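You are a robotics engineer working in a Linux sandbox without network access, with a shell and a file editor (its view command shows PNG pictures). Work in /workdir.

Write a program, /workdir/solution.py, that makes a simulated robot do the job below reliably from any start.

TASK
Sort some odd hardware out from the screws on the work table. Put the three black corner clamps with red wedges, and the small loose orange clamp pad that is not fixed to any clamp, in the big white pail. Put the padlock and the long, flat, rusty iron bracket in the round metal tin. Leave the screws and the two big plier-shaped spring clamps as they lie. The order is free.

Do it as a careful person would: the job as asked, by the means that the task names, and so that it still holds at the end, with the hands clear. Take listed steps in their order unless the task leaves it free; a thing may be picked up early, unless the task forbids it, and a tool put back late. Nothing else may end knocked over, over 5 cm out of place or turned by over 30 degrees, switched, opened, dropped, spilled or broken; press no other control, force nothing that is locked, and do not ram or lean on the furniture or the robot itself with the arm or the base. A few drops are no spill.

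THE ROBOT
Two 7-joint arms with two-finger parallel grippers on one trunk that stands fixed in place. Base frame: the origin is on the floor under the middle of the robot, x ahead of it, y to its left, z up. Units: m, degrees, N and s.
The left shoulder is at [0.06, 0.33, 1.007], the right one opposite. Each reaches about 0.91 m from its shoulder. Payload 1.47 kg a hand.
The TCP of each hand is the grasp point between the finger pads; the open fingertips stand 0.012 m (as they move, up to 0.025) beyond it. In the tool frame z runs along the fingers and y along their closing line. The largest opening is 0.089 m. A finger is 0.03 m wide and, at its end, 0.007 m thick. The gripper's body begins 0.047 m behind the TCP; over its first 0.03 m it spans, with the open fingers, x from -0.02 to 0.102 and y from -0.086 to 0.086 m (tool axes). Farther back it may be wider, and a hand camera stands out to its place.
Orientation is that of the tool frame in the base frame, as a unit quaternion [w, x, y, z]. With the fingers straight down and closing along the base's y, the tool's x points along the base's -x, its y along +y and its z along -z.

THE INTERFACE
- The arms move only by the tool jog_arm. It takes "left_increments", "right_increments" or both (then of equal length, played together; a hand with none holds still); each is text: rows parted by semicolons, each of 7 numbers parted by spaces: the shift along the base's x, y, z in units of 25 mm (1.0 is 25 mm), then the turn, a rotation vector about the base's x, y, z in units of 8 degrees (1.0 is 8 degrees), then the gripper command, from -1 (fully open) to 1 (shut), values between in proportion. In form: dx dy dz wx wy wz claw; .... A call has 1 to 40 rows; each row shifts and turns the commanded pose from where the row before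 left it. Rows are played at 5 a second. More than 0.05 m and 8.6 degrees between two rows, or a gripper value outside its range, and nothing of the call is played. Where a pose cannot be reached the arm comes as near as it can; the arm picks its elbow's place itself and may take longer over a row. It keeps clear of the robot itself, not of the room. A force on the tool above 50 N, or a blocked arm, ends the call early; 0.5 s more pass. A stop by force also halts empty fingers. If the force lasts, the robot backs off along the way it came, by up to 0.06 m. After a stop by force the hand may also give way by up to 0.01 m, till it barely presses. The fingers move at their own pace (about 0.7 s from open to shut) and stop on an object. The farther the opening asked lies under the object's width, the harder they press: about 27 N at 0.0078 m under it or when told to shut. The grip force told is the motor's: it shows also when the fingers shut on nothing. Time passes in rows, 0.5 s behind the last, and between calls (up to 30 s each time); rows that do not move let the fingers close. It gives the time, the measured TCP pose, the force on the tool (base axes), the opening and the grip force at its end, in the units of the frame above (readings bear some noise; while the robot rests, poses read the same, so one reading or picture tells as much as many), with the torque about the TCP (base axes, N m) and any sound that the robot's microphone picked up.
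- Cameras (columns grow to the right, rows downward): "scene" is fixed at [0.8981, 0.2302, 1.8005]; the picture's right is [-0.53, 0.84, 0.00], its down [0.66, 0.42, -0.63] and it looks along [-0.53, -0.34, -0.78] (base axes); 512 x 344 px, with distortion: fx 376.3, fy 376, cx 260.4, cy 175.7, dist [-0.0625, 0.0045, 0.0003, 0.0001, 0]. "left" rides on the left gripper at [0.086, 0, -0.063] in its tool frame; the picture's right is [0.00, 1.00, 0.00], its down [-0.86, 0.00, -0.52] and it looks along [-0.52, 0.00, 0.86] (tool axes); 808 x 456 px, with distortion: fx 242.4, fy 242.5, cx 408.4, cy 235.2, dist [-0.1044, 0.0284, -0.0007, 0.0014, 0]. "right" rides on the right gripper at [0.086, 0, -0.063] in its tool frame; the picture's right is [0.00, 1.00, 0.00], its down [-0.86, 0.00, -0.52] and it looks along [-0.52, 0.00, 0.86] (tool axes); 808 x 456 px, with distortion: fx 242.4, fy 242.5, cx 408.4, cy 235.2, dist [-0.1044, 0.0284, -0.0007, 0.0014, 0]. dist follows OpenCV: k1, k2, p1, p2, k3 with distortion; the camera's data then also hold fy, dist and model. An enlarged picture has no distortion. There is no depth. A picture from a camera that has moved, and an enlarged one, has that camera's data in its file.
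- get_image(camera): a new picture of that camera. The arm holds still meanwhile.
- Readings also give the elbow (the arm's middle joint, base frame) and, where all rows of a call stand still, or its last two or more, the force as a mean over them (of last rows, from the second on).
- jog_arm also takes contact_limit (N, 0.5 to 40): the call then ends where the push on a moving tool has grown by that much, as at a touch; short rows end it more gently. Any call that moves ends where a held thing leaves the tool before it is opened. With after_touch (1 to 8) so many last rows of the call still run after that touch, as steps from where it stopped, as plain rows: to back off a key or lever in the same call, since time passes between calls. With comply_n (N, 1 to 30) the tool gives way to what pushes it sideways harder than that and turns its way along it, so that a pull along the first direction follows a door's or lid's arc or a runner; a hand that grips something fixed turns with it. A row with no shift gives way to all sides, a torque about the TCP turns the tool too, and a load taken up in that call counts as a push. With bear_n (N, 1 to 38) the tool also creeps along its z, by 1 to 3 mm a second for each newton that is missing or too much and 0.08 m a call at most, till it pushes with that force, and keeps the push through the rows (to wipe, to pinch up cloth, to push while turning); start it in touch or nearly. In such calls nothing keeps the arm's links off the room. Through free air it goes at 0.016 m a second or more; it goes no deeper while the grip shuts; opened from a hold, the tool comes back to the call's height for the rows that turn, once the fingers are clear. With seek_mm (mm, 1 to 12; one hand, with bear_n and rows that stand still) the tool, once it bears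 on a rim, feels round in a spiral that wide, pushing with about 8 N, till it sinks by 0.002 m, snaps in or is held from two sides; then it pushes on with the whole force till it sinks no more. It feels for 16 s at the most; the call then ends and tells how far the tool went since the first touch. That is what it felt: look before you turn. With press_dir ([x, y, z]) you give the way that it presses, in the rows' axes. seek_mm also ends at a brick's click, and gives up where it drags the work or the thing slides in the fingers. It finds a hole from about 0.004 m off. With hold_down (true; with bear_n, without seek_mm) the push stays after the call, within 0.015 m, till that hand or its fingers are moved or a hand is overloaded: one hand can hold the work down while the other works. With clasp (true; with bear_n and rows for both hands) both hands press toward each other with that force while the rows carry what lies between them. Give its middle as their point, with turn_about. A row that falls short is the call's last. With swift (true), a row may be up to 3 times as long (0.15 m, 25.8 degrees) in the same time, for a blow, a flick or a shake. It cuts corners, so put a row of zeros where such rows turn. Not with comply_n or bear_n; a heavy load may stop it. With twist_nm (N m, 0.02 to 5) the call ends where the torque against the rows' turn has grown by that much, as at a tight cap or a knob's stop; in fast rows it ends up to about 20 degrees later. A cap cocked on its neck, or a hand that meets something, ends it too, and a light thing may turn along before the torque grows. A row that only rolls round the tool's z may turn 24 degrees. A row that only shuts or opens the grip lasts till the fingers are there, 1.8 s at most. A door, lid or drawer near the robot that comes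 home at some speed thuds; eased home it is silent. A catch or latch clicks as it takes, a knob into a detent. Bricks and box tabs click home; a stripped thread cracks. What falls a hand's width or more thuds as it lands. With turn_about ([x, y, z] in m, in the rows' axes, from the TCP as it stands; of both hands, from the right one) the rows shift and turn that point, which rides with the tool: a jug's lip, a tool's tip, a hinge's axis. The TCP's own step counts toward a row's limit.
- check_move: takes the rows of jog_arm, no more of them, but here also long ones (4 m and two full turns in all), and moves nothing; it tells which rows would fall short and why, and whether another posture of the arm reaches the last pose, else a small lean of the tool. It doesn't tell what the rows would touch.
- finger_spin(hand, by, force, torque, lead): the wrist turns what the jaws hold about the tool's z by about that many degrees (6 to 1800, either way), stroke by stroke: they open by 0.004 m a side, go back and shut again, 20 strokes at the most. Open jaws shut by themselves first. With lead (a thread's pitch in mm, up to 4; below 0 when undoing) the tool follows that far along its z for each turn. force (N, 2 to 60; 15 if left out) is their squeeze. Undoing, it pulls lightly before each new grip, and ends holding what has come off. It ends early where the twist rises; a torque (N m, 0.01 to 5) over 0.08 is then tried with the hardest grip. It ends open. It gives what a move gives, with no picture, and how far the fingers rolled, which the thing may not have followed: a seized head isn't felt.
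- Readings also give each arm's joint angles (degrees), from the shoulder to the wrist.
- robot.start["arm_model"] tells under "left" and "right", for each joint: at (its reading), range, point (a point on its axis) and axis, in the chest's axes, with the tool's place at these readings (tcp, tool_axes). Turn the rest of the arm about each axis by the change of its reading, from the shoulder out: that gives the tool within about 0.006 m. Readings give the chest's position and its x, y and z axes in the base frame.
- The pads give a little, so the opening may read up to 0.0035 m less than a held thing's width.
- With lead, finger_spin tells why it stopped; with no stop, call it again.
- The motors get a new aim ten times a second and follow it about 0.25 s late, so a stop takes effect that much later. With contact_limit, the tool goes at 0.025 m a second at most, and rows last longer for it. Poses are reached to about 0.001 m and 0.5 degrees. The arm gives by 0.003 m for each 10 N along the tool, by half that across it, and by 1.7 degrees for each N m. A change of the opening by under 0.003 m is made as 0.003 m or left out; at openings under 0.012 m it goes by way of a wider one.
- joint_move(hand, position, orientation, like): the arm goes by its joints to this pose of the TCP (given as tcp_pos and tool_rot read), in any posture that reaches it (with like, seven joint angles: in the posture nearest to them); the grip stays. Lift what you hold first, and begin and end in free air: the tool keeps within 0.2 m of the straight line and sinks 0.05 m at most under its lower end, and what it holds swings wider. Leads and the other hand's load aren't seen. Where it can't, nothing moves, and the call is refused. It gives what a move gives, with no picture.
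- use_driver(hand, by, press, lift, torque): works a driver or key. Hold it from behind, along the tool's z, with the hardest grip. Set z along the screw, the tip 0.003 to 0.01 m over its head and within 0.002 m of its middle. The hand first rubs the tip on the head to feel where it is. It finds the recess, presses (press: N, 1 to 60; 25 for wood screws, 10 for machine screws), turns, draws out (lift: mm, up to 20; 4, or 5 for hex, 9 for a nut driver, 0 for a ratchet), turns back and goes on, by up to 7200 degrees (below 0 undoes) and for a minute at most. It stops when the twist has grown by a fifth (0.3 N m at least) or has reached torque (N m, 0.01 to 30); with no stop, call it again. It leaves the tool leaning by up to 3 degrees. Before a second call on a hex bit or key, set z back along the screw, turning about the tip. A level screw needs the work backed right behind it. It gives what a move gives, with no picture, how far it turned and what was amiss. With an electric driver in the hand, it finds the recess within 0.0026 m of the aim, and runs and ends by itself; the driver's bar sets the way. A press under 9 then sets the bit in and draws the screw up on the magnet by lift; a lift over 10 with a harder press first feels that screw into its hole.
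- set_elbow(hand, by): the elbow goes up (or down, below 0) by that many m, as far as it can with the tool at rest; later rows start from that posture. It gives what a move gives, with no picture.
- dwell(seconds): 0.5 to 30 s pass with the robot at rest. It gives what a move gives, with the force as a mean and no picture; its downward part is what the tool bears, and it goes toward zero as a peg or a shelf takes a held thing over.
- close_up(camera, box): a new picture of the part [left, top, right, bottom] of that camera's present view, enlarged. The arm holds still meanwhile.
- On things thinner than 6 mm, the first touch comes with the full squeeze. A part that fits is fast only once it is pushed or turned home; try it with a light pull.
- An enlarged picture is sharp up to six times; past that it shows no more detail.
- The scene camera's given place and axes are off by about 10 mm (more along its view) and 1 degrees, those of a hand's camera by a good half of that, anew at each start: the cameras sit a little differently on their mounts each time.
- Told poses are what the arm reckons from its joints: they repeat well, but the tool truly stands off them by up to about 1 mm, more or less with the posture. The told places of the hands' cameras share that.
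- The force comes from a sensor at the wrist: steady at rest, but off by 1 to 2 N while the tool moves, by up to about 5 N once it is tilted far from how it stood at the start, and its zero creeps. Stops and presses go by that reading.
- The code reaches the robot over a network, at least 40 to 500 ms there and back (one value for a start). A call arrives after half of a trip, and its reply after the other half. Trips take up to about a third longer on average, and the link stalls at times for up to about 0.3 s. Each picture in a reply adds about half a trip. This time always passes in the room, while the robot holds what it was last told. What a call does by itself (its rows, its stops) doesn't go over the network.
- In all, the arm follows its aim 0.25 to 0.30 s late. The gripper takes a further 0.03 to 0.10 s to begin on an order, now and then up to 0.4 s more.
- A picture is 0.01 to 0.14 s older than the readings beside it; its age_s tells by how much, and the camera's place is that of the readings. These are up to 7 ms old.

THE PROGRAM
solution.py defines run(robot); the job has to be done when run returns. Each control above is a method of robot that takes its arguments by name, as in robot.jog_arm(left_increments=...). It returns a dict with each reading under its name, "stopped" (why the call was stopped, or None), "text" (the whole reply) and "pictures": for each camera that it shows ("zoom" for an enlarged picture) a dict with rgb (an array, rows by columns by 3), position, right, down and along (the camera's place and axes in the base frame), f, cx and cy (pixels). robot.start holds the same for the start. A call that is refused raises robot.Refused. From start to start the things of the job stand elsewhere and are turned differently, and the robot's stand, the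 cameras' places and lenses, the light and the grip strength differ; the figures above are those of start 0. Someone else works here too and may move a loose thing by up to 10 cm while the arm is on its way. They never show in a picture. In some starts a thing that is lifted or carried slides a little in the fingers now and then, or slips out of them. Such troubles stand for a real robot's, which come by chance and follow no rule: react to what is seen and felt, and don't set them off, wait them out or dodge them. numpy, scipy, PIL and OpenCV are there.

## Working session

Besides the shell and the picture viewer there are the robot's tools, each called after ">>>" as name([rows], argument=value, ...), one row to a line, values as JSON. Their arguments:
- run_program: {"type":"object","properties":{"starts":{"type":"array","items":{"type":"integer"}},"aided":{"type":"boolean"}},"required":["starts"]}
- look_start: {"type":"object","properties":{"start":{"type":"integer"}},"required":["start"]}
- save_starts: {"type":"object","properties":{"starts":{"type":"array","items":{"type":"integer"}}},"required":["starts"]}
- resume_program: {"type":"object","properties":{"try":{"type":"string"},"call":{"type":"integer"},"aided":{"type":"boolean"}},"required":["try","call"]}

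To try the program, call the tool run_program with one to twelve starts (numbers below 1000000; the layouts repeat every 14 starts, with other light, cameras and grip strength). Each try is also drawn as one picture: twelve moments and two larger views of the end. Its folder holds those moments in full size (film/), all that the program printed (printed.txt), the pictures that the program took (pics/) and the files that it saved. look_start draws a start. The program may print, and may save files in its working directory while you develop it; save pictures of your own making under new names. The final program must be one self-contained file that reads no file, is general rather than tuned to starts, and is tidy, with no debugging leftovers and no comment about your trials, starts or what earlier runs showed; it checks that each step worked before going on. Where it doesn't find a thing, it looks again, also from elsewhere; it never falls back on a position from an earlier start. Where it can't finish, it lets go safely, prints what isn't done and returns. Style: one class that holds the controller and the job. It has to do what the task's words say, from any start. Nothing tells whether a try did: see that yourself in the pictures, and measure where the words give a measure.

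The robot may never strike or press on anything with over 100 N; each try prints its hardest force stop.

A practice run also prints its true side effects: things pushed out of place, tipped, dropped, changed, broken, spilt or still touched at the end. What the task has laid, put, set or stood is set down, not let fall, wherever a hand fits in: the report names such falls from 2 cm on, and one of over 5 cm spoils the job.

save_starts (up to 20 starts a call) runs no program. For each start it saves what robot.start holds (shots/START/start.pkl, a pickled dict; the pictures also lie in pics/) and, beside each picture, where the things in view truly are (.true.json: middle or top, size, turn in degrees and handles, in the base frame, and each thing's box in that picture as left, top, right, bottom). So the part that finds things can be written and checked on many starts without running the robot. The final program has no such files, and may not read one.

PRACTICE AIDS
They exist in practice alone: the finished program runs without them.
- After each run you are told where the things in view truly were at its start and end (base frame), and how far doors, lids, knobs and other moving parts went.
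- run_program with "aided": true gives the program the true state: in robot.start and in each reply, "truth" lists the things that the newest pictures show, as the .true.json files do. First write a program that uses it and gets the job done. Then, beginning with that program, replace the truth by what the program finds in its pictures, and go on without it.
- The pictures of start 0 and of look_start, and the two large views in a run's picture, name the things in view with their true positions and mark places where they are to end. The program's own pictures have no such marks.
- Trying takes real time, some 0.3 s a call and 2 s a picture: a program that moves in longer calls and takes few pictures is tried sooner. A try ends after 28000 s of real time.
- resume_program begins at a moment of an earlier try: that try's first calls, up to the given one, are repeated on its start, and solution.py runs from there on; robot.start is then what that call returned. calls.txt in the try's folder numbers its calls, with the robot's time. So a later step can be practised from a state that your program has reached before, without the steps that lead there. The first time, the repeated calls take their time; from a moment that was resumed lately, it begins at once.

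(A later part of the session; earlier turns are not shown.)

>>> run_program(starts=[100,101,102,103])

```text
start 100: the program ran to its end; ended at 436 s after 194 calls; force stops 0; side effects: none; picture: runs/019_start100/film.png
truly, at the start (base frame, m): padlock middle [0.643, -0.304, 0.808], turned 54.0 degrees; sorting tin middle [0.417, -0.17, 0.829], turned -90.0 degrees; corner clamp middle [0.577, -0.195, 0.817], turned 178.0 degrees; white pail middle [0.432, 0.14, 0.9], turned -90.0 degrees; corner clamp middle [0.594, -0.138, 0.817], turned 108.0 degrees; corner clamp middle [0.644, -0.109, 0.817], turned -60.0 degrees; orange clamp pad middle [0.426, -0.305, 0.807], turned 143.0 degrees; rusty iron bracket middle [0.463, -0.029, 0.806], turned -168.0 degrees; tuck tab middle [0.418, 0.26, 0.884], turned to 70.0 degrees (shut 5.0, open 100.0); small carton lid middle [0.444, 0.271, 0.87], turned to 158.0 degrees (shut 0.0, open 200.0); side flap middle [0.384, 0.323, 0.865], turned to 72.0 degrees (shut 0.0, open 200.0); side flap middle [0.466, 0.341, 0.866], turned to 152.0 degrees (shut 0.0, open 200.0); bagged 30 mm crystal button middle [0.532, 0.079, 0.804], turned -90.0 degrees; small clear bag middle [0.533, 0.079, 0.802]; 30 mm crystal button middle [0.541, 0.126, 0.806], turned -96.0 degrees
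truly, at the end (base frame, m): padlock middle [0.408, -0.168, 0.812], turned 76.0 degrees; sorting tin middle [0.417, -0.17, 0.829], turned -90.0 degrees; corner clamp middle [0.434, 0.122, 0.821], turned 112.0 degrees; white pail middle [0.433, 0.141, 0.9], turned -89.0 degrees; corner clamp middle [0.434, 0.177, 0.861], turned -26.0 degrees; corner clamp middle [0.401, 0.152, 0.871], turned -79.0 degrees; orange clamp pad middle [0.474, 0.141, 0.81], turned -31.0 degrees; rusty iron bracket middle [0.411, -0.165, 0.845], turned -24.0 degrees; clamp handle middle [0.492, -0.271, 0.81], turned to -0.0 degrees (shut 0.0, open 46.0); spring clamp middle [0.52, -0.239, 0.811], turned -41.0 degrees; spring clamp middle [0.494, -0.11, 0.81], turned 102.0 degrees; clamp handle middle [0.535, -0.102, 0.81], turned to -0.0 degrees (shut 0.0, open 46.0); handwritten cutting list middle [0.54, -0.326, 0.802], its own corners [[0.488, -0.273, 0.814], [0.482, -0.373, 0.814], [0.617, -0.38, 0.799], [0.623, -0.281, 0.8]], 91% lying open; stained paper scrap middle [0.591, -0.246, 0.801], its own corners [[0.585, -0.215, 0.801], [0.561, -0.258, 0.8], [0.596, -0.278, 0.8], [0.62, -0.234, 0.8]], 100% lying open; shelf peg middle [0.594, -0.043, 0.805], turned -140.0 degrees; 50 mm yellow wall plug middle [0.577, -0.013, 0.804], turned -138.0 degrees
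truly, parts that move: tuck tab turns from 5 (shut) to 100 (open) degrees: 70 at the start, 68 to 70 on the way, 70 at the end; small carton lid turns from 0 (shut) to 200 (open) degrees: 158 at the start, 158 to 158 on the way, 158 at the end; side flap turns from 0 (shut) to 200 (open) degrees: 72 at the start, 72 to 72 on the way, 72 at the end; side flap turns from 0 (shut) to 200 (open) degrees: 152 at the start, 152 to 152 on the way, 152 at the end; tuck tab turns from 5 (shut) to 100 (open) degrees: 68 at the start, 68 to 68 on the way, 68 at the end; tuck tab turns from 5 (shut) to 100 (open) degrees: 72 at the start, 72 to 72 on the way, 72 at the end; tuck tab turns from 5 (shut) to 100 (open) degrees: 30 at the start, 30 to 30 on the way, 30 at the end; wide carton lid turns from 0 (shut) to 200 (open) degrees: 163 at the start, 163 to 163 on the way, 163 at the end
all sorted

start 101: the program ran to its end; ended at 426 s after 198 calls; force stops 0; side effects: none; picture: runs/019_start101/film.png
truly, at the start (base frame, m): padlock middle [0.686, -0.288, 0.809], turned -128.0 degrees; sorting tin middle [0.467, -0.17, 0.829], turned -90.0 degrees; corner clamp middle [0.627, -0.195, 0.817], turned 178.0 degrees; white pail middle [0.482, 0.14, 0.9], turned -90.0 degrees; corner clamp middle [0.644, -0.138, 0.817], turned 108.0 degrees; corner clamp middle [0.694, -0.109, 0.817], turned -60.0 degrees; orange clamp pad middle [0.439, -0.073, 0.807], turned 48.0 degrees; rusty iron bracket middle [0.513, -0.029, 0.806], turned -168.0 degrees; tuck tab middle [0.468, 0.26, 0.884], turned to 70.0 degrees (shut 5.0, open 100.0); small carton lid middle [0.494, 0.271, 0.87], turned to 158.0 degrees (shut 0.0, open 200.0); side flap middle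 [0.557, 0.245, 0.872], turned to 112.0 degrees (shut 0.0, open 200.0); side flap middle [0.434, 0.323, 0.865], turned to 72.0 degrees (shut 0.0, open 200.0); tuck tab middle [0.384, 0.399, 0.887], turned to 72.0 degrees (shut 5.0, open 100.0); side flap middle [0.516, 0.341, 0.866], turned to 152.0 degrees (shut 0.0, open 200.0); paint-stained carton lid middle [0.409, 0.382, 0.867], turned to 150.0 degrees (shut 0.0, open 200.0); small carton middle [0.539, 0.29, 0.83], turned 113.0 degrees
truly, at the end (base frame, m): padlock middle [0.463, -0.17, 0.812], turned -113.0 degrees; sorting tin middle [0.466, -0.171, 0.829], turned -90.0 degrees; corner clamp middle [0.468, 0.108, 0.843], turned 80.0 degrees; white pail middle [0.482, 0.138, 0.9], turned -90.0 degrees; corner clamp middle [0.515, 0.134, 0.84], turned -177.0 degrees; corner clamp middle [0.478, 0.167, 0.821], turned 176.0 degrees; orange clamp pad middle [0.488, 0.19, 0.81], turned 77.0 degrees; rusty iron bracket middle [0.463, -0.166, 0.841], turned -26.0 degrees; clamp handle middle [0.542, -0.271, 0.81], turned to -0.0 degrees (shut 0.0, open 46.0); spring clamp middle [0.544, -0.111, 0.81], turned 102.0 degrees; spring clamp middle [0.57, -0.239, 0.811], turned -41.0 degrees; clamp handle middle [0.585, -0.102, 0.81], turned to -0.0 degrees (shut 0.0, open 46.0); handwritten cutting list middle [0.589, -0.326, 0.802], its own corners [[0.538, -0.273, 0.814], [0.532, -0.373, 0.814], [0.667, -0.381, 0.799], [0.673, -0.281, 0.8]], 91% lying open; stained paper scrap middle [0.641, -0.246, 0.801], its own corners [[0.635, -0.215, 0.801], [0.611, -0.258, 0.8], [0.646, -0.278, 0.8], [0.67, -0.234, 0.8]], 100% lying open; shelf peg middle [0.644, -0.043, 0.805], turned -140.0 degrees; red clamp wedge middle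 [0.472, 0.111, 0.833], slid to -0.0 (shut 0.0, open 0.02)
truly, parts that move: tuck tab turns from 5 (shut) to 100 (open) degrees: 70 at the start, 70 to 70 on the way, 70 at the end; small carton lid turns from 0 (shut) to 200 (open) degrees: 158 at the start, 158 to 158 on the way, 158 at the end; side flap turns from 0 (shut) to 200 (open) degrees: 112 at the start, 112 to 112 on the way, 112 at the end; side flap turns from 0 (shut) to 200 (open) degrees: 72 at the start, 72 to 72 on the way, 72 at the end; tuck tab turns from 5 (shut) to 100 (open) degrees: 72 at the start, 72 to 72 on the way, 72 at the end; side flap turns from 0 (shut) to 200 (open) degrees: 152 at the start, 152 to 152 on the way, 152 at the end; paint-stained carton lid turns from 0 (shut) to 200 (open) degrees: 150 at the start, 150 to 150 on the way, 150 at the end; tuck tab turns from 5 (shut) to 100 (open) degrees: 68 at the start, 68 to 68 on the way, 68 at the end
looking for the loose clamp pad: the arm fell short
all sorted

start 102: the program ran to its end; ended at 417 s after 189 calls; force stops 0; side effects: none; picture: runs/019_start102/film.png
truly, at the start (base frame, m): padlock middle [0.678, -0.352, 0.809], turned 39.0 degrees; sorting tin middle [0.467, -0.22, 0.829], turned -90.0 degrees; corner clamp middle [0.627, -0.245, 0.817], turned 178.0 degrees; white pail middle [0.482, 0.09, 0.9], turned -90.0 degrees; corner clamp middle [0.644, -0.188, 0.817], turned 108.0 degrees; corner clamp middle [0.694, -0.159, 0.817], turned -60.0 degrees; orange clamp pad middle [0.445, -0.359, 0.807], turned -80.0 degrees; rusty iron bracket middle [0.466, -0.047, 0.806], turned 8.0 degrees
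truly, at the end (base frame, m): padlock middle [0.462, -0.218, 0.812], turned 55.0 degrees; sorting tin middle [0.468, -0.222, 0.829], turned -91.0 degrees; corner clamp middle [0.476, 0.121, 0.853], turned -127.0 degrees; white pail middle [0.472, 0.086, 0.9], turned -88.0 degrees; corner clamp middle [0.449, 0.067, 0.834], turned 108.0 degrees; corner clamp middle [0.5, 0.088, 0.834], turned 70.0 degrees; orange clamp pad middle [0.521, 0.075, 0.81], turned -104.0 degrees; rusty iron bracket middle [0.459, -0.223, 0.847], turned 17.0 degrees; clamp handle middle [0.542, -0.321, 0.81], turned to -0.0 degrees (shut 0.0, open 46.0); spring clamp middle [0.546, -0.161, 0.81], turned 103.0 degrees; spring clamp middle [0.57, -0.289, 0.811], turned -41.0 degrees; clamp handle middle [0.587, -0.151, 0.81], turned to -0.0 degrees (shut 0.0, open 46.0); handwritten cutting list middle [0.59, -0.376, 0.802], its own corners [[0.538, -0.323, 0.814], [0.533, -0.423, 0.814], [0.668, -0.43, 0.799], [0.673, -0.33, 0.8]], 91% lying open; stained paper scrap middle [0.641, -0.296, 0.801], its own corners [[0.635, -0.265, 0.801], [0.611, -0.308, 0.8], [0.646, -0.328, 0.8], [0.67, -0.284, 0.8]], 100% lying open; shelf peg middle [0.644, -0.093, 0.805], turned -140.0 degrees; 50 mm yellow wall plug middle [0.627, -0.063, 0.804], turned -138.0 degrees
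truly, parts that move: green door curtain turns from -1 (shut) to 80 (open) degrees: 0.7 at the start, 0.7 to 0.7 on the way, 0.7 at the end; tuck tab turns from 5 (shut) to 100 (open) degrees: 68 at the start, 68 to 70 on the way, 70 at the end; clamp handle turns from 0 (shut) to 46 (open) degrees: -0 at the start, -0 to -0 on the way, -0 at the end; red clamp wedge slides from 0 (shut) to 20 (open) mm: -0 at the start, -0 to -0 on the way, -0 at the end; clamp handle turns from 0 (shut) to 46 (open) degrees: -0 at the start, -0 to -0 on the way, -0 at the end; tuck tab turns from 5 (shut) to 100 (open) degrees: 70 at the start, 70 to 70 on the way, 70 at the end; small carton lid turns from 0 (shut) to 200 (open) degrees: 158 at the start, 158 to 158 on the way, 158 at the end; tuck tab turns from 5 (shut) to 100 (open) degrees: 68 at the start, 68 to 68 on the way, 68 at the end
all sorted

start 103: the program ran to its end; ended at 354 s after 163 calls; force stops 0; side effects: none; picture: runs/019_start103/film.png
truly, at the start (base frame, m): padlock middle [0.636, -0.238, 0.809], turned -128.0 degrees; sorting tin middle [0.417, -0.12, 0.829], turned -90.0 degrees; corner clamp middle [0.577, -0.145, 0.817], turned 178.0 degrees; white pail middle [0.432, 0.19, 0.9], turned -90.0 degrees; corner clamp middle [0.594, -0.088, 0.817], turned 108.0 degrees; corner clamp middle [0.644, -0.059, 0.817], turned -60.0 degrees; orange clamp pad middle [0.408, -0.051, 0.807], turned -105.0 degrees; rusty iron bracket middle [0.484, 0.034, 0.806], turned -175.0 degrees; clamp handle middle [0.492, -0.221, 0.81], turned to -0.0 degrees (shut 0.0, open 46.0); spring clamp middle [0.52, -0.189, 0.811], turned -41.0 degrees; spring clamp middle [0.494, -0.06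, 0.81], turned 102.0 degrees; red clamp wedge middle [0.566, -0.145, 0.82], slid to -0.0 (shut 0.0, open 0.02); clamp handle middle [0.535, -0.052, 0.81], turned to -0.0 degrees (shut 0.0, open 46.0)
truly, at the end (base frame, m): padlock middle [0.414, -0.119, 0.812], turned -108.0 degrees; sorting tin middle [0.417, -0.12, 0.829], turned -90.0 degrees; corner clamp middle [0.41, 0.191, 0.821], turned 104.0 degrees; white pail middle [0.439, 0.193, 0.9], turned -91.0 degrees; corner clamp middle [0.458, 0.17, 0.834], turned 57.0 degrees; corner clamp middle [0.447, 0.225, 0.849], turned 166.0 degrees; rusty iron bracket middle [0.413, -0.115, 0.841], turned -31.0 degrees; clamp handle middle [0.492, -0.221, 0.81], turned to -0.0 degrees (shut 0.0, open 46.0); spring clamp middle [0.52, -0.189, 0.811], turned -41.0 degrees; spring clamp middle [0.495, -0.062, 0.81], turned 100.0 degrees; clamp handle middle [0.536, -0.054, 0.81], turned to -0.0 degrees (shut 0.0, open 46.0); handwritten cutting list middle [0.54, -0.276, 0.802], its own corners [[0.488, -0.223, 0.814], [0.483, -0.323, 0.814], [0.618, -0.33, 0.799], [0.623, -0.23, 0.8]], 91% lying open; stained paper scrap middle [0.591, -0.196, 0.801], its own corners [[0.585, -0.165, 0.801], [0.561, -0.208, 0.8], [0.596, -0.228, 0.8], [0.62, -0.184, 0.8]], 100% lying open; shelf peg middle [0.594, 0.007, 0.805], turned -140.0 degrees; tied bag of sawdust middle [0.657, -0.158, 0.819]; shelf peg middle [0.613, -0.014, 0.805], turned -150.0 degrees
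truly, parts that move: clamp handle turns from 0 (shut) to 46 (open) degrees: -0 at the start, -0 to -0 on the way, -0 at the end; red clamp wedge slides from 0 (shut) to 20 (open) mm: -0 at the start, -0 to -0 on the way, -0 at the end; clamp handle turns from 0 (shut) to 46 (open) degrees: -0 at the start, -0 to -0 on the way, -0 at the end; tuck tab turns from 5 (shut) to 100 (open) degrees: 72 at the start, 72 to 72 on the way, 72 at the end; tuck tab turns from 5 (shut) to 100 (open) degrees: 68 at the start, 68 to 68 on the way, 68 at the end; tuck tab turns from 5 (shut) to 100 (open) degrees: 30 at the start, 30 to 30 on the way, 30 at the end; clamp handle turns from 0 (shut) to 46 (open) degrees: -0 at the start, -0 to -0 on the way, -0 at the end; tuck tab turns from 5 (shut) to 100 (open) degrees: 70 at the start, 70 to 70 on the way, 70 at the end
all sorted
```

```bash
cd /workdir; ls; ls runs | tail -20; cmp solution.py dev/sol.py && echo same; ls runs/019_start103 runs/019_start103/pics | head -100
```

```text
dev
pics
runs
shots
solution.py
start0
014_start5
014_start6
014_start7
015_start4
016_start2
016_start4
016_start5
016_start6
017_start10
017_start11
017_start8
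017_start9
018_start1
018_start12
018_start13
018_start3
019_start100
019_start101
019_start102
019_start103
same
runs/019_start103:
calls.txt
film
film.png
pics
printed.txt
solution.py

runs/019_start103/pics:
000_left.json
000_left.png
000_right.json
000_right.png
000_scene.json
000_scene.png
004_zoom.json
004_zoom.png
006_zoom.json
006_zoom.png
009_zoom.json
009_zoom.png
012_zoom.json
012_zoom.png
015_zoom.json
015_zoom.png
019_zoom.json
019_zoom.png
021_zoom.json
021_zoom.png
024_zoom.json
024_zoom.png
026_zoom.json
026_zoom.png
030_zoom.json
030_zoom.png
034_zoom.json
034_zoom.png
044_zoom.json
044_zoom.png
054_zoom.json
054_zoom.png
056_zoom.json
056_zoom.png
059_zoom.json
059_zoom.png
061_zoom.json
061_zoom.png
065_zoom.json
065_zoom.png
075_zoom.json
075_zoom.png
084_zoom.json
084_zoom.png
086_zoom.json
086_zoom.png
088_zoom.json
088_zoom.png
091_zoom.json
091_zoom.png
094_zoom.json
094_zoom.png
104_zoom.json
104_zoom.png
112_zoom.json
112_zoom.png
115_zoom.json
115_zoom.png
117_zoom.json
117_zoom.png
119_zoom.json
119_zoom.png
123_zoom.json
123_zoom.png
132_zoom.json
132_zoom.png
140_zoom.json
140_zoom.png
142_zoom.json
142_zoom.png
146_zoom.json
146_zoom.png
149_zoom.json
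149_zoom.png
153_zoom.json
153_zoom.png
160_zoom.json
160_zoom.png
168_zoom.json
168_zoom.png
172_zoom.json
172_zoom.png
174_zoom.json
174_zoom.png
176_zoom.json
176_zoom.png
180_zoom.json
180_zoom.png
187_zoom.json
187_zoom.png
195_zoom.json
```

```bash
cd /workdir; sed -n 1,380p dev/sol.py
```

```text
"""Sort odd hardware from the work table into a pail and a tin, with the right arm and its hand camera.

The table is surveyed from several sides, which also gives the camera's true mount and the table's height.  Each
thing is then found by matching its shape in three close views, which also show by stereo what lies around it.
The grip that leaves the fingers most room is taken, and the thing is lowered into its container as far as the
hand goes.  Lengths are in metres and angles in degrees, except in the shapes of the things (mm).
"""
from itertools import islice, product
from types import SimpleNamespace

import cv2
import numpy as np
from scipy import ndimage
from scipy.optimize import least_squares
from scipy.spatial import ConvexHull, cKDTree
from scipy.spatial.transform import Rotation

MM = 0.001
UP = np.array([0.0, 0.0, 1.0])


def heading(angle):
    """The level unit vector at this angle from the base's x."""
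    return np.array([np.cos(np.radians(angle)), np.sin(np.radians(angle)), 0.0])


def bearing(vector):
    return np.degrees(np.arctan2(vector[1], vector[0]))


def wrapped(angle):
    return (angle + 180) % 360 - 180


def about_z(angle):
    return Rotation.from_euler('z', angle, degrees=True)


def apart(a, b):
    """The level distance of two places."""
    return np.hypot(a[0] - b[0], a[1] - b[1])


# ---------------------------------------------------------------- the things

# Hue, saturation and brightness (1 is the grey of the table), each from and to.
COLOURS = {
    'red': (-4, 11, 0.45, 1.0, 0.45, 3.0),
    'orange': (23, 32.5, 0.63, 1.0, 0.38, 3.0),
    'yellow': (49, 65, 0.28, 1.0, 0.7, 3.0),
    'rust': (10, 30, 0.17, 0.40, 0.25, 0.72),
    'black': (-180, 180, 0.0, 0.16, 0.0, 0.55),
    'glass': (47, 72, 0.15, 0.30, 0.5, 1.3),
}


def prism(outline, low, high, colour=None):
    return np.array([(x, y, z) for x, y in outline for z in (low, high)], float) * MM, colour


def block(x0, x1, y0, y1, low, high, colour=None):
    return prism([(x0, y0), (x1, y0), (x1, y1), (x0, y1)], low, high, colour)


def disc(x, y, radius, low, high, colour=None):
    return prism([(x, y) + radius * heading(a)[:2] for a in range(0, 360, 15)], low, high, colour)


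def arc(y, inner, outer, span, low, high):
    return [prism([(0, y) + r * heading(b)[:2] for r in (inner, outer) for b in (a, a + 10.5)], low, high)
            for a in range(0, span, 10)]


def pair(outline, low, high, colour):
    return [prism([(x, side * y) for x, y in outline], low, high, colour) for side in (1, -1)]


# solids: convex pieces.  rests: the directions that may point up.  sure: the least score of a true match.
# shows: the least area of its colour by which a look into the container tells that it has arrived.
# grips: a point that the fingertips have to reach down to, the closing line, the width there, and its drawback.
CLAMP = SimpleNamespace(
    name='corner clamp', sure=0.36, colour='black', shows=400,
    solids=[*pair([(38.5, 0), (38.5, 3.5), (17.5, 26), (15, 26), (11.5, 21), (30.5, 0)], 0, 32, 'black'),
            prism([(30.5, 0), (12, 18), (6, 18), (6, -18), (12, -18)], 6, 30, 'red'),
            block(-3.5, 6, -8.5, 8.5, 6, 41.5, 'red'), block(-38, 24, -12.5, 12.5, 0, 5, 'black'),
            block(-38, -33.5, -12.5, 12.5, 0, 27, 'black'), block(-33.5, -5, 7, 12.5, 0, 24, 'black'),
            block(-33.5, -3.5, -6, 6, 13, 22)],
    rests=[(0, 0, 1), (-0.25, 0, -1), (0.25, 1, 0), (0.25, -1, 0), (-1, 0.93, 0), (-1, -0.93, 0), (1, 0, 0)],
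    grips=[((15, 0, 19), (0, 1, 0), 52, 0), ((-18, 0, 11), (0, 1, 0), 24, 1), ((0, 0, 16), (1, 0, 0), 76.5, 2),
           ((10, 0, 20), (0, 0, 1), 41.5, 0)])
PAD = SimpleNamespace(
    name='loose clamp pad', sure=0.5, colour='orange', shows=20,
    solids=[prism([(-9, -6), (9, -6), (9, -2.5), (3, 6), (-3, 6), (-9, -2.5)], 0, 14, 'orange')],
    rests=[(0, 0, 1), (0, 1, 0), (0, -1, 0), (-0.82, -0.58, 0)],
    grips=[((0, 0, 4), (0, 1, 0), 12, 0), ((0, -5.5, 4), (1, 0, 0), 18, 1), ((0, 0, 7), (0, 0, 1), 14, 0)])
FIXED_PADS = SimpleNamespace(
    name='jaws of a spring clamp', sure=0.33, rests=[(0, 0, 1)],
    solids=[*pair([(-10, 0), (10, 0), (9, 3), (3, 8.5), (-3, 8.5), (-9, 3)], 0, 21, 'orange'),
            *pair([(-3, 8), (5, 7), (22, 24), (14, 29)], 0, 18, 'black')])
PADLOCK = SimpleNamespace(
    name='padlock', sure=0.43, colour='yellow', shows=15,
    solids=[block(-18.5, 18.5, -29, 3.5, 0, 15), disc(8, -20, 4, 10, 16.5, 'yellow'),
            block(-13, -8.3, 3.5, 16, 6, 9), block(8.3, 13, 3.5, 16, 6, 9), *arc(16, 8.3, 13, 180, 6, 9)],
    rests=[(0, 0, 1), (0, 0, -1), (1, 0, 0), (0, 1, 0)],
    grips=[((0, -10, 5), (1, 0, 0), 38, 0), ((0, -9, 8), (0, 0, 1), 17, 0)])
BRACKET = SimpleNamespace(
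    name='iron bracket', sure=0.55, colour='rust', shows=300,
    solids=[block(-55.5, 55.5, -10, 6, 0, 2, 'rust'), block(-55.5, -52.5, -10, 10, 0, 12, 'rust')],
    rests=[(0, 0, 1), (-0.09, 0, -1), (0, 1, 0), (-0.037, -1, 0)],
    grips=[((-54, 0, 5), (1, 0, 0), 3, 0), ((-50, 0, 4), (0, 1, 0), 20, 6), ((-35, -2, 1), (0, 0, 1), 2, 0),
           ((-30, -2, 0), (0, 1, 0), 16, 0)])
# wall: its radius.  over, room: what the load and the hand keep from the rim.  spread: the opening to let go.
PAIL = SimpleNamespace(name='white pail', sure=0.22, solids=arc(0, 70.5, 75, 360, 0, 200), rests=[(0, 0, 1)],
                       wall=0.073, height=0.200, over=0.045, room=0.006, spread=0.016)
TIN = SimpleNamespace(name='metal tin', sure=0.28, solids=arc(0, 43.5, 45.5, 360, 0, 57), rests=[(0, 0, 1)],
                      wall=0.0445, height=0.057, over=0.030, room=0.0005, spread=0.008)
BOTTLE = SimpleNamespace(name='glass bottle', sure=0.2, solids=[disc(0, 0, 30, 0, 5, 'glass')], rests=[(0, 0, 1)],
                         wall=0.032, height=0.255)

# The padlock goes in before the bracket, which leans across the tin.
JOB = [(PAD, PAIL, 1), (CLAMP, PAIL, 3), (PADLOCK, TIN, 1), (BRACKET, TIN, 1)]


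def corners_of(part):
    return np.vstack([solid for solid, _ in part.solids])


def draw_shape(part, up):
    """The part from straight above as it rests with `up` upward: its surface, and marks to match in pictures.

    A mark is x, y, z, the feature looked up there and its weight; the weights give 1 for a perfect match.
    """
    up = np.array(up) / np.linalg.norm(up)
    axis = np.cross(up, UP) if abs(up[2]) < 1 else heading(0)
    tip = Rotation.from_rotvec(axis / np.linalg.norm(axis) * np.arccos(up[2]))
    corners = tip.apply(corners_of(part))
    low, high = corners.min(0), corners.max(0)
    shift = -np.append((low + high)[:2] / 2, low[2])
    cell = 0.5 * MM
    x, y = np.meshgrid(*(np.arange(-h, h, cell) + cell / 4 for h in (high - low)[:2] / 2 + 8 * MM), indexing='ij')
    height, paint = np.zeros(x.shape), np.zeros(x.shape, int)
    paints = ['table', None, *COLOURS]
    for solid, colour in part.solids:
        top, bottom = np.full(x.shape, np.inf), np.full(x.shape, -np.inf)
        for a, b, c, d in ConvexHull(tip.apply(solid) + shift).equations:
            level = -(a * x + b * y + d) / (c if abs(c) > 1e-6 else 1e-9)
            top, bottom = (np.minimum(top, level), bottom) if c > -1e-6 else (top, np.maximum(bottom, level))
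        shown = (top >= bottom) & (top > height)
        height[shown], paint[shown] = top[shown], paints.index(colour)
    crest = ndimage.maximum_filter(height, 3)
    edge = crest - ndimage.minimum_filter(height, 3) > 4 * MM
    edge |= ndimage.maximum_filter(paint, 3) != ndimage.minimum_filter(paint, 3)
    layers = [height / (10 * MM)] + [1.0 * (paint == p) for p in np.unique(paint)]
    slopes = [ndimage.gaussian_filter(a, 1.5, (1, 0)) + 1j * ndimage.gaussian_filter(a, 1.5, (0, 1)) for a in layers]
    across = np.exp(1j * np.angle(sum(slope ** 2 for slope in slopes)))
    chance = np.random.default_rng(0)

    def marks_of(where, count, levels, feature, weights):
        cells = chance.permutation(np.flatnonzero(where))[:count]
        weights = np.broadcast_to(weights, x.shape) / len(cells)
        return [(x.flat[k], y.flat[k], round(levels.flat[k] / (2 * MM)) * 2 * MM, feature, weights.flat[k])
                for k in cells]

    areas = {colour: paint == paints.index(colour) for colour in COLOURS}
    areas = {colour: area for colour, area in areas.items() if ndimage.binary_erosion(area, iterations=2).any()}
    marks = marks_of(edge, 200, crest, 'edge', across.conj() * (0.6 if areas else 1.0))
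    for colour, area in areas.items():
        gap, nearest = ndimage.distance_transform_edt(~area, cell, return_indices=True)
        around = (gap > 3 * MM) & (gap < 7 * MM)
        marks += marks_of(ndimage.binary_erosion(area, iterations=2), 30, height, colour, 0.4 / len(areas))
        marks += marks_of(around, 30, np.maximum(height, height[tuple(nearest)]), colour, -0.4 / len(areas))
    surface = np.stack([x, y, height], -1)[::3, ::3].reshape(-1, 3)
    return SimpleNamespace(part=part, tip=tip, shift=shift, marks=marks, surface=surface[surface[:, 2] > 0],
                           radius=np.hypot(x, y).max())


def in_base(fit, points):
    """Points of a part, given in its own frame, where they are when it lies as `fit` says."""
    return fit.place + about_z(fit.yaw).apply(fit.shape.tip.apply(points) + fit.shape.shift)


def surface_of(fit):
    return fit.place + about_z(fit.yaw).apply(fit.shape.surface)


def wall_of(stand):
    """Points on the wall of an upright round thing."""
    part = stand.shape.part
    ring = np.array([part.wall * heading(a) for a in range(0, 360, 6)])
    return np.vstack([stand.place + ring + z * UP for z in np.arange(part.height, 0, -0.025)])


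# ---------------------------------------------------------------- pictures

def make_view(picture, mount):
    """An enlarged (distortion-free) picture with its camera."""
    axes = Rotation.from_matrix(np.array([picture[key] for key in ('right', 'down', 'along')]).T).as_matrix()
    lens = np.array([[picture['f'], 0, picture['cx']], [0, picture.get('fy', picture['f']), picture['cy']], [0, 0, 1]])
    view = SimpleNamespace(rgb=picture['rgb'], lens=lens, told=(np.array(picture['position']), axes))
    correct(view, mount)
    describe(view)
    return view


def correct(view, mount):
    """Apply the error of the camera's mount: a shift and a rotation vector in its own axes."""
    place, axes = view.told
    view.place, view.axes = place + axes @ mount[:3], axes @ Rotation.from_rotvec(mount[3:]).as_matrix()


def describe(view):
    """Per pixel: how much it has of each colour, and its edge (twice the angle across it, in the base frame)."""
    rgb = cv2.GaussianBlur(view.rgb.astype('f4'), (0, 0), 0.7)
    _, saturation, value = cv2.split(cv2.cvtColor(rgb, cv2.COLOR_RGB2HSV))
    greyish = (saturation < 0.15) & (value > 60) & (value < 235)
    rgb /= np.median(rgb[greyish][::7], 0) if greyish.any() else 120
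    hue, saturation, value = cv2.split(cv2.cvtColor(rgb, cv2.COLOR_RGB2HSV))
    view.features = {'seen': view.rgb.any(-1).astype('f4')}
    for colour, limits in COLOURS.items():
        misses = [np.maximum(low - shown, shown - high) / soft for shown, low, high, soft
                  in zip((wrapped(hue), saturation, value), limits[::2], limits[1::2], (4, 0.08, 0.15))]
        view.features[colour] = np.clip(1 - np.max(misses, 0), 0, 1)
    log = np.log(rgb + 0.25)
    view.detail = log - cv2.GaussianBlur(log, (0, 0), 4)
    tensor = (((cv2.Sobel(log, -1, 1, 0) + 1j * cv2.Sobel(log, -1, 0, 1)) / 8) ** 2).sum(-1)
    strength, angle = np.abs(tensor), np.angle(tensor) / 2
    rows, columns = np.indices(angle.shape, 'f4')
    to_base = (view.axes @ np.linalg.inv(view.lens)).astype('f4')
    ray = [a * columns + b * rows + c for a, b, c in to_base]
    along = [b * np.cos(angle) - a * np.sin(angle) for a, b, _ in to_base]
    level = (along[0] + 1j * along[1]) * ray[2] - (ray[0] + 1j * ray[1]) * along[2]
    view.sharp = strength / (strength + 0.004)
    edge = -view.sharp * level ** 2 / (np.abs(level) ** 2 + 1e-20)
    view.features['edge'] = np.dstack([edge.real, edge.imag]).astype('f4')


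def homography(view, corner, step):
    """From column and row of a level grid (rows along x, columns along y, from `corner`) to the picture."""
    return view.lens @ view.axes.T @ np.array([[0, step, 0], [step, 0, 0], corner - view.place]).T


def warp(image, matrix, size):
    return cv2.warpPerspective(image, matrix, (int(size[1]), int(size[0])),
                               flags=cv2.INTER_LINEAR | cv2.WARP_INVERSE_MAP)


def match(views, shape, centre, reach, step, yaws, count=1):
    """The best distinct fits of a shape to all views within `reach` of `centre`: score, place and yaw of each."""
    size, border = 2 * np.ceil(np.broadcast_to(reach, 2) / step).astype(int) + 1, int(shape.radius / step) + 1
    corner = centre - np.append(size // 2 + border, 0) * step

    def total(level, feature):
        return sum(warp(view.features[feature], homography(view, corner + level * UP, step), size + 2 * border)
                   for view in views)

    seen = {level: np.maximum(total(level, 'seen'), min(2, len(views))) for level in {mark[2] for mark in shape.marks}}
    layers = {}
    for level, feature in {mark[2:4] for mark in shape.marks}:
        layer = cv2.GaussianBlur(total(level, feature), (0, 0), 0.7)
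        layers[level, feature] = (layer.view('c8')[..., 0] if feature == 'edge' else layer) / seen[level]
    scores = np.zeros((len(yaws), *size), 'f4')
    spots = np.array([mark[:3] for mark in shape.marks])
    for score, yaw in zip(scores, yaws):
        cells = np.rint(about_z(yaw).apply(spots)[:, :2] / step).astype(int) + border
        turn = np.exp(-2j * np.radians(yaw))
        for (i, j), (_, _, level, feature, weight) in zip(cells.tolist(), shape.marks):
            window = layers[level, feature][i:i + size[0], j:j + size[1]]
            score += (window * complex(weight * turn)).real if feature == 'edge' else window * float(weight)
    best, fits, near = scores.max(0), [], int(0.6 * shape.radius / step)
    for _ in range(count):
        i, j = np.unravel_index(best.argmax(), best.shape)
        fits.append(SimpleNamespace(shape=shape, score=float(best[i, j]), yaw=float(yaws[scores[:, i, j].argmax()]),
                                    place=corner + np.array([i + border, j + border, 0]) * step))
        best[max(0, i - near):i + near + 1, max(0, j - near):j + near + 1] = -1
    return fits


def refine(views, fit, reach=0.003):
    return match(views, fit.shape, fit.place, reach, 0.5 * MM, fit.yaw + np.arange(-6.0, 7.0))[0]


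def settle(views, fit, table, spread):
    """The fit with its tilt and height set free, for a part that leans or lies on other things."""
    part, marks, chance = fit.shape.part, fit.shape.marks, np.random.default_rng(0)
    names, layers = np.unique([mark[3] for mark in marks], return_inverse=True)
    spots = fit.place + about_z(fit.yaw).apply([mark[:3] for mark in marks])
    weights, middle = np.array([mark[4] for mark in marks]), spots.mean(0)

    def placed(points, trials):
        turns = Rotation.from_rotvec(trials[:, 3:], degrees=True).as_matrix()
        return (points - middle) @ turns.transpose(0, 2, 1) + middle + trials[:, None, :3]

    def scores(trials, stacks):
        points, shown = placed(spots, trials), 0
        for view, stack in zip(views, stacks):
            x, y, z = ((points - view.place) @ view.axes @ view.lens.T).transpose(2, 0, 1)
            rows, columns = (np.clip(a / z + 0.5, 0, n - 1).astype(int) for a, n in zip((y, x), stack.shape[1:]))
            shown = shown + stack[layers, rows, columns] / len(views)
        spin = np.where(names[layers] == 'edge', np.exp(-2j * np.radians(fit.yaw + trials[:, 5:])), 1)
        lift = placed(in_base(fit, corners_of(part)), trials)[..., 2].min(1) - table
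        return (shown * spin * weights).real.sum(1) - np.maximum(lift, -20 * (lift + MM))

    best, scatter = np.zeros((1, 6)), spread * np.array([4 * MM, 4 * MM, 6 * MM, 15, 15, 8])
    for blur in (2.5, 1.0):
        maps = [[cv2.GaussianBlur(view.features[name], (0, 0), blur) for name in names] for view in views]
        stacks = [np.array([layer.view('c8')[..., 0] if layer.ndim == 3 else layer for layer in own]) for own in maps]
        for _ in range(5):
            trials = np.vstack([best, chance.choice(best, 250) + scatter * chance.normal(size=(250, 6))])
            best, scatter = trials[np.argsort(-scores(trials, stacks))[:10]], 0.75 * scatter
    turn = Rotation.from_rotvec(best[0, 3:], degrees=True) * about_z(fit.yaw) * fit.shape.tip
    shape = draw_shape(part, turn.inv().apply(UP))
    yaw = bearing((turn * shape.tip.inv()).apply(heading(0)))
    origin = placed(in_base(fit, np.zeros((1, 3))), best)[0, 0]
    return SimpleNamespace(shape=shape, yaw=yaw, place=origin - about_z(yaw).apply(shape.shift))


def distinct(fits, slack=0.0):
    """Best first, those fits that no other fit at about the same place beats by more than `slack`."""
    kept = []
    for fit in sorted(fits, key=lambda fit: -fit.score):
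        if not any(apart(fit.place, other.place) < 0.8 * other.shape.radius and other.score >= fit.score + slack
                   for other in kept):
            kept.append(fit)
    return kept


def matched_rays(views, centre, reach, step):
    """Spots near the table that two views show: the two views' numbers and the rays in their cameras' axes."""
    size = (2 * np.broadcast_to(reach, 2) / step).astype(int)
    corner = centre - np.append(size / 2 * step, 0)
    sift, found, pairs = cv2.SIFT_create(3000, contrastThreshold=0.02), [], []
    for view in views:
        matrix = homography(view, corner, step)
        grey = cv2.cvtColor(warp(view.rgb, matrix, size), cv2.COLOR_RGB2GRAY)
        inside = cv2.erode(warp(view.features['seen'], matrix, size).astype('u1'), np.ones((9, 9)))
        upright = {key.pt: cv2.KeyPoint(*key.pt, key.size, 0, octave=key.octave)
                   for key in sift.detect(grey, inside) if key.size < 12}
        keys, looks = sift.compute(grey, list(upright.values()))
        spots = corner + step * np.array([(key.pt[1], key.pt[0], 0) for key in keys]).reshape(-1, 3)
        rays = (spots - view.place) @ view.axes
        found.append((spots, rays / np.linalg.norm(rays, axis=1)[:, None], looks))
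    for i, (spots_i, rays_i, looks_i) in enumerate(found):
        for j, (spots_j, rays_j, looks_j) in enumerate(found[:i]):
            if min(len(spots_i), len(spots_j)) < 2:
                continue
            for best, second in cv2.BFMatcher().knnMatch(looks_i, looks_j, 2):
                a, b = best.queryIdx, best.trainIdx
                if best.distance < 0.7 * second.distance and apart(spots_i[a], spots_j[b]) < 0.05:
                    pairs.append((i, j, rays_i[a], rays_j[b]))
    return [np.array(column) for column in zip(*pairs)]


def triangulate(views, pairs):
    """By how much each pair of rays misses, and where they meet."""
    i, j, ray_i, ray_j = pairs
    places, axes = np.array([view.place for view in views]), np.array([view.axes for view in views])
    a, b = np.einsum('nij,nj->ni', axes[i], ray_i), np.einsum('nij,nj->ni', axes[j], ray_j)
    base, normal = places[j] - places[i], np.cross(a, b)
    square = (normal ** 2).sum(1)
    depth = (np.cross(base, b) * normal).sum(1) / square
    return (base * normal).sum(1) / np.sqrt(square), places[i] + a * depth[:, None]


def adjust(views, pairs, mounts, spread):
    """Correct the views so that the paired rays meet.  `mounts` turns the unknowns into one mount for each view."""
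    def residuals(unknowns, scale):
        for view, mount in zip(views, mounts(unknowns * spread)):
            correct(view, mount)
        misses = triangulate(views, pairs)[0] / scale
        return np.r_[0.4 * np.sign(misses) * np.sqrt(np.log1p(misses ** 2)), unknowns]

    unknowns = np.zeros(len(spread))
    for scale in (5 * MM, 1.5 * MM, 0.5 * MM):
        unknowns = least_squares(residuals, unknowns, args=(scale,)).x
    residuals(unknowns, MM)
    return unknowns * spread


def table_level(views, pairs):
    """The height at which most of the paired rays meet."""
```

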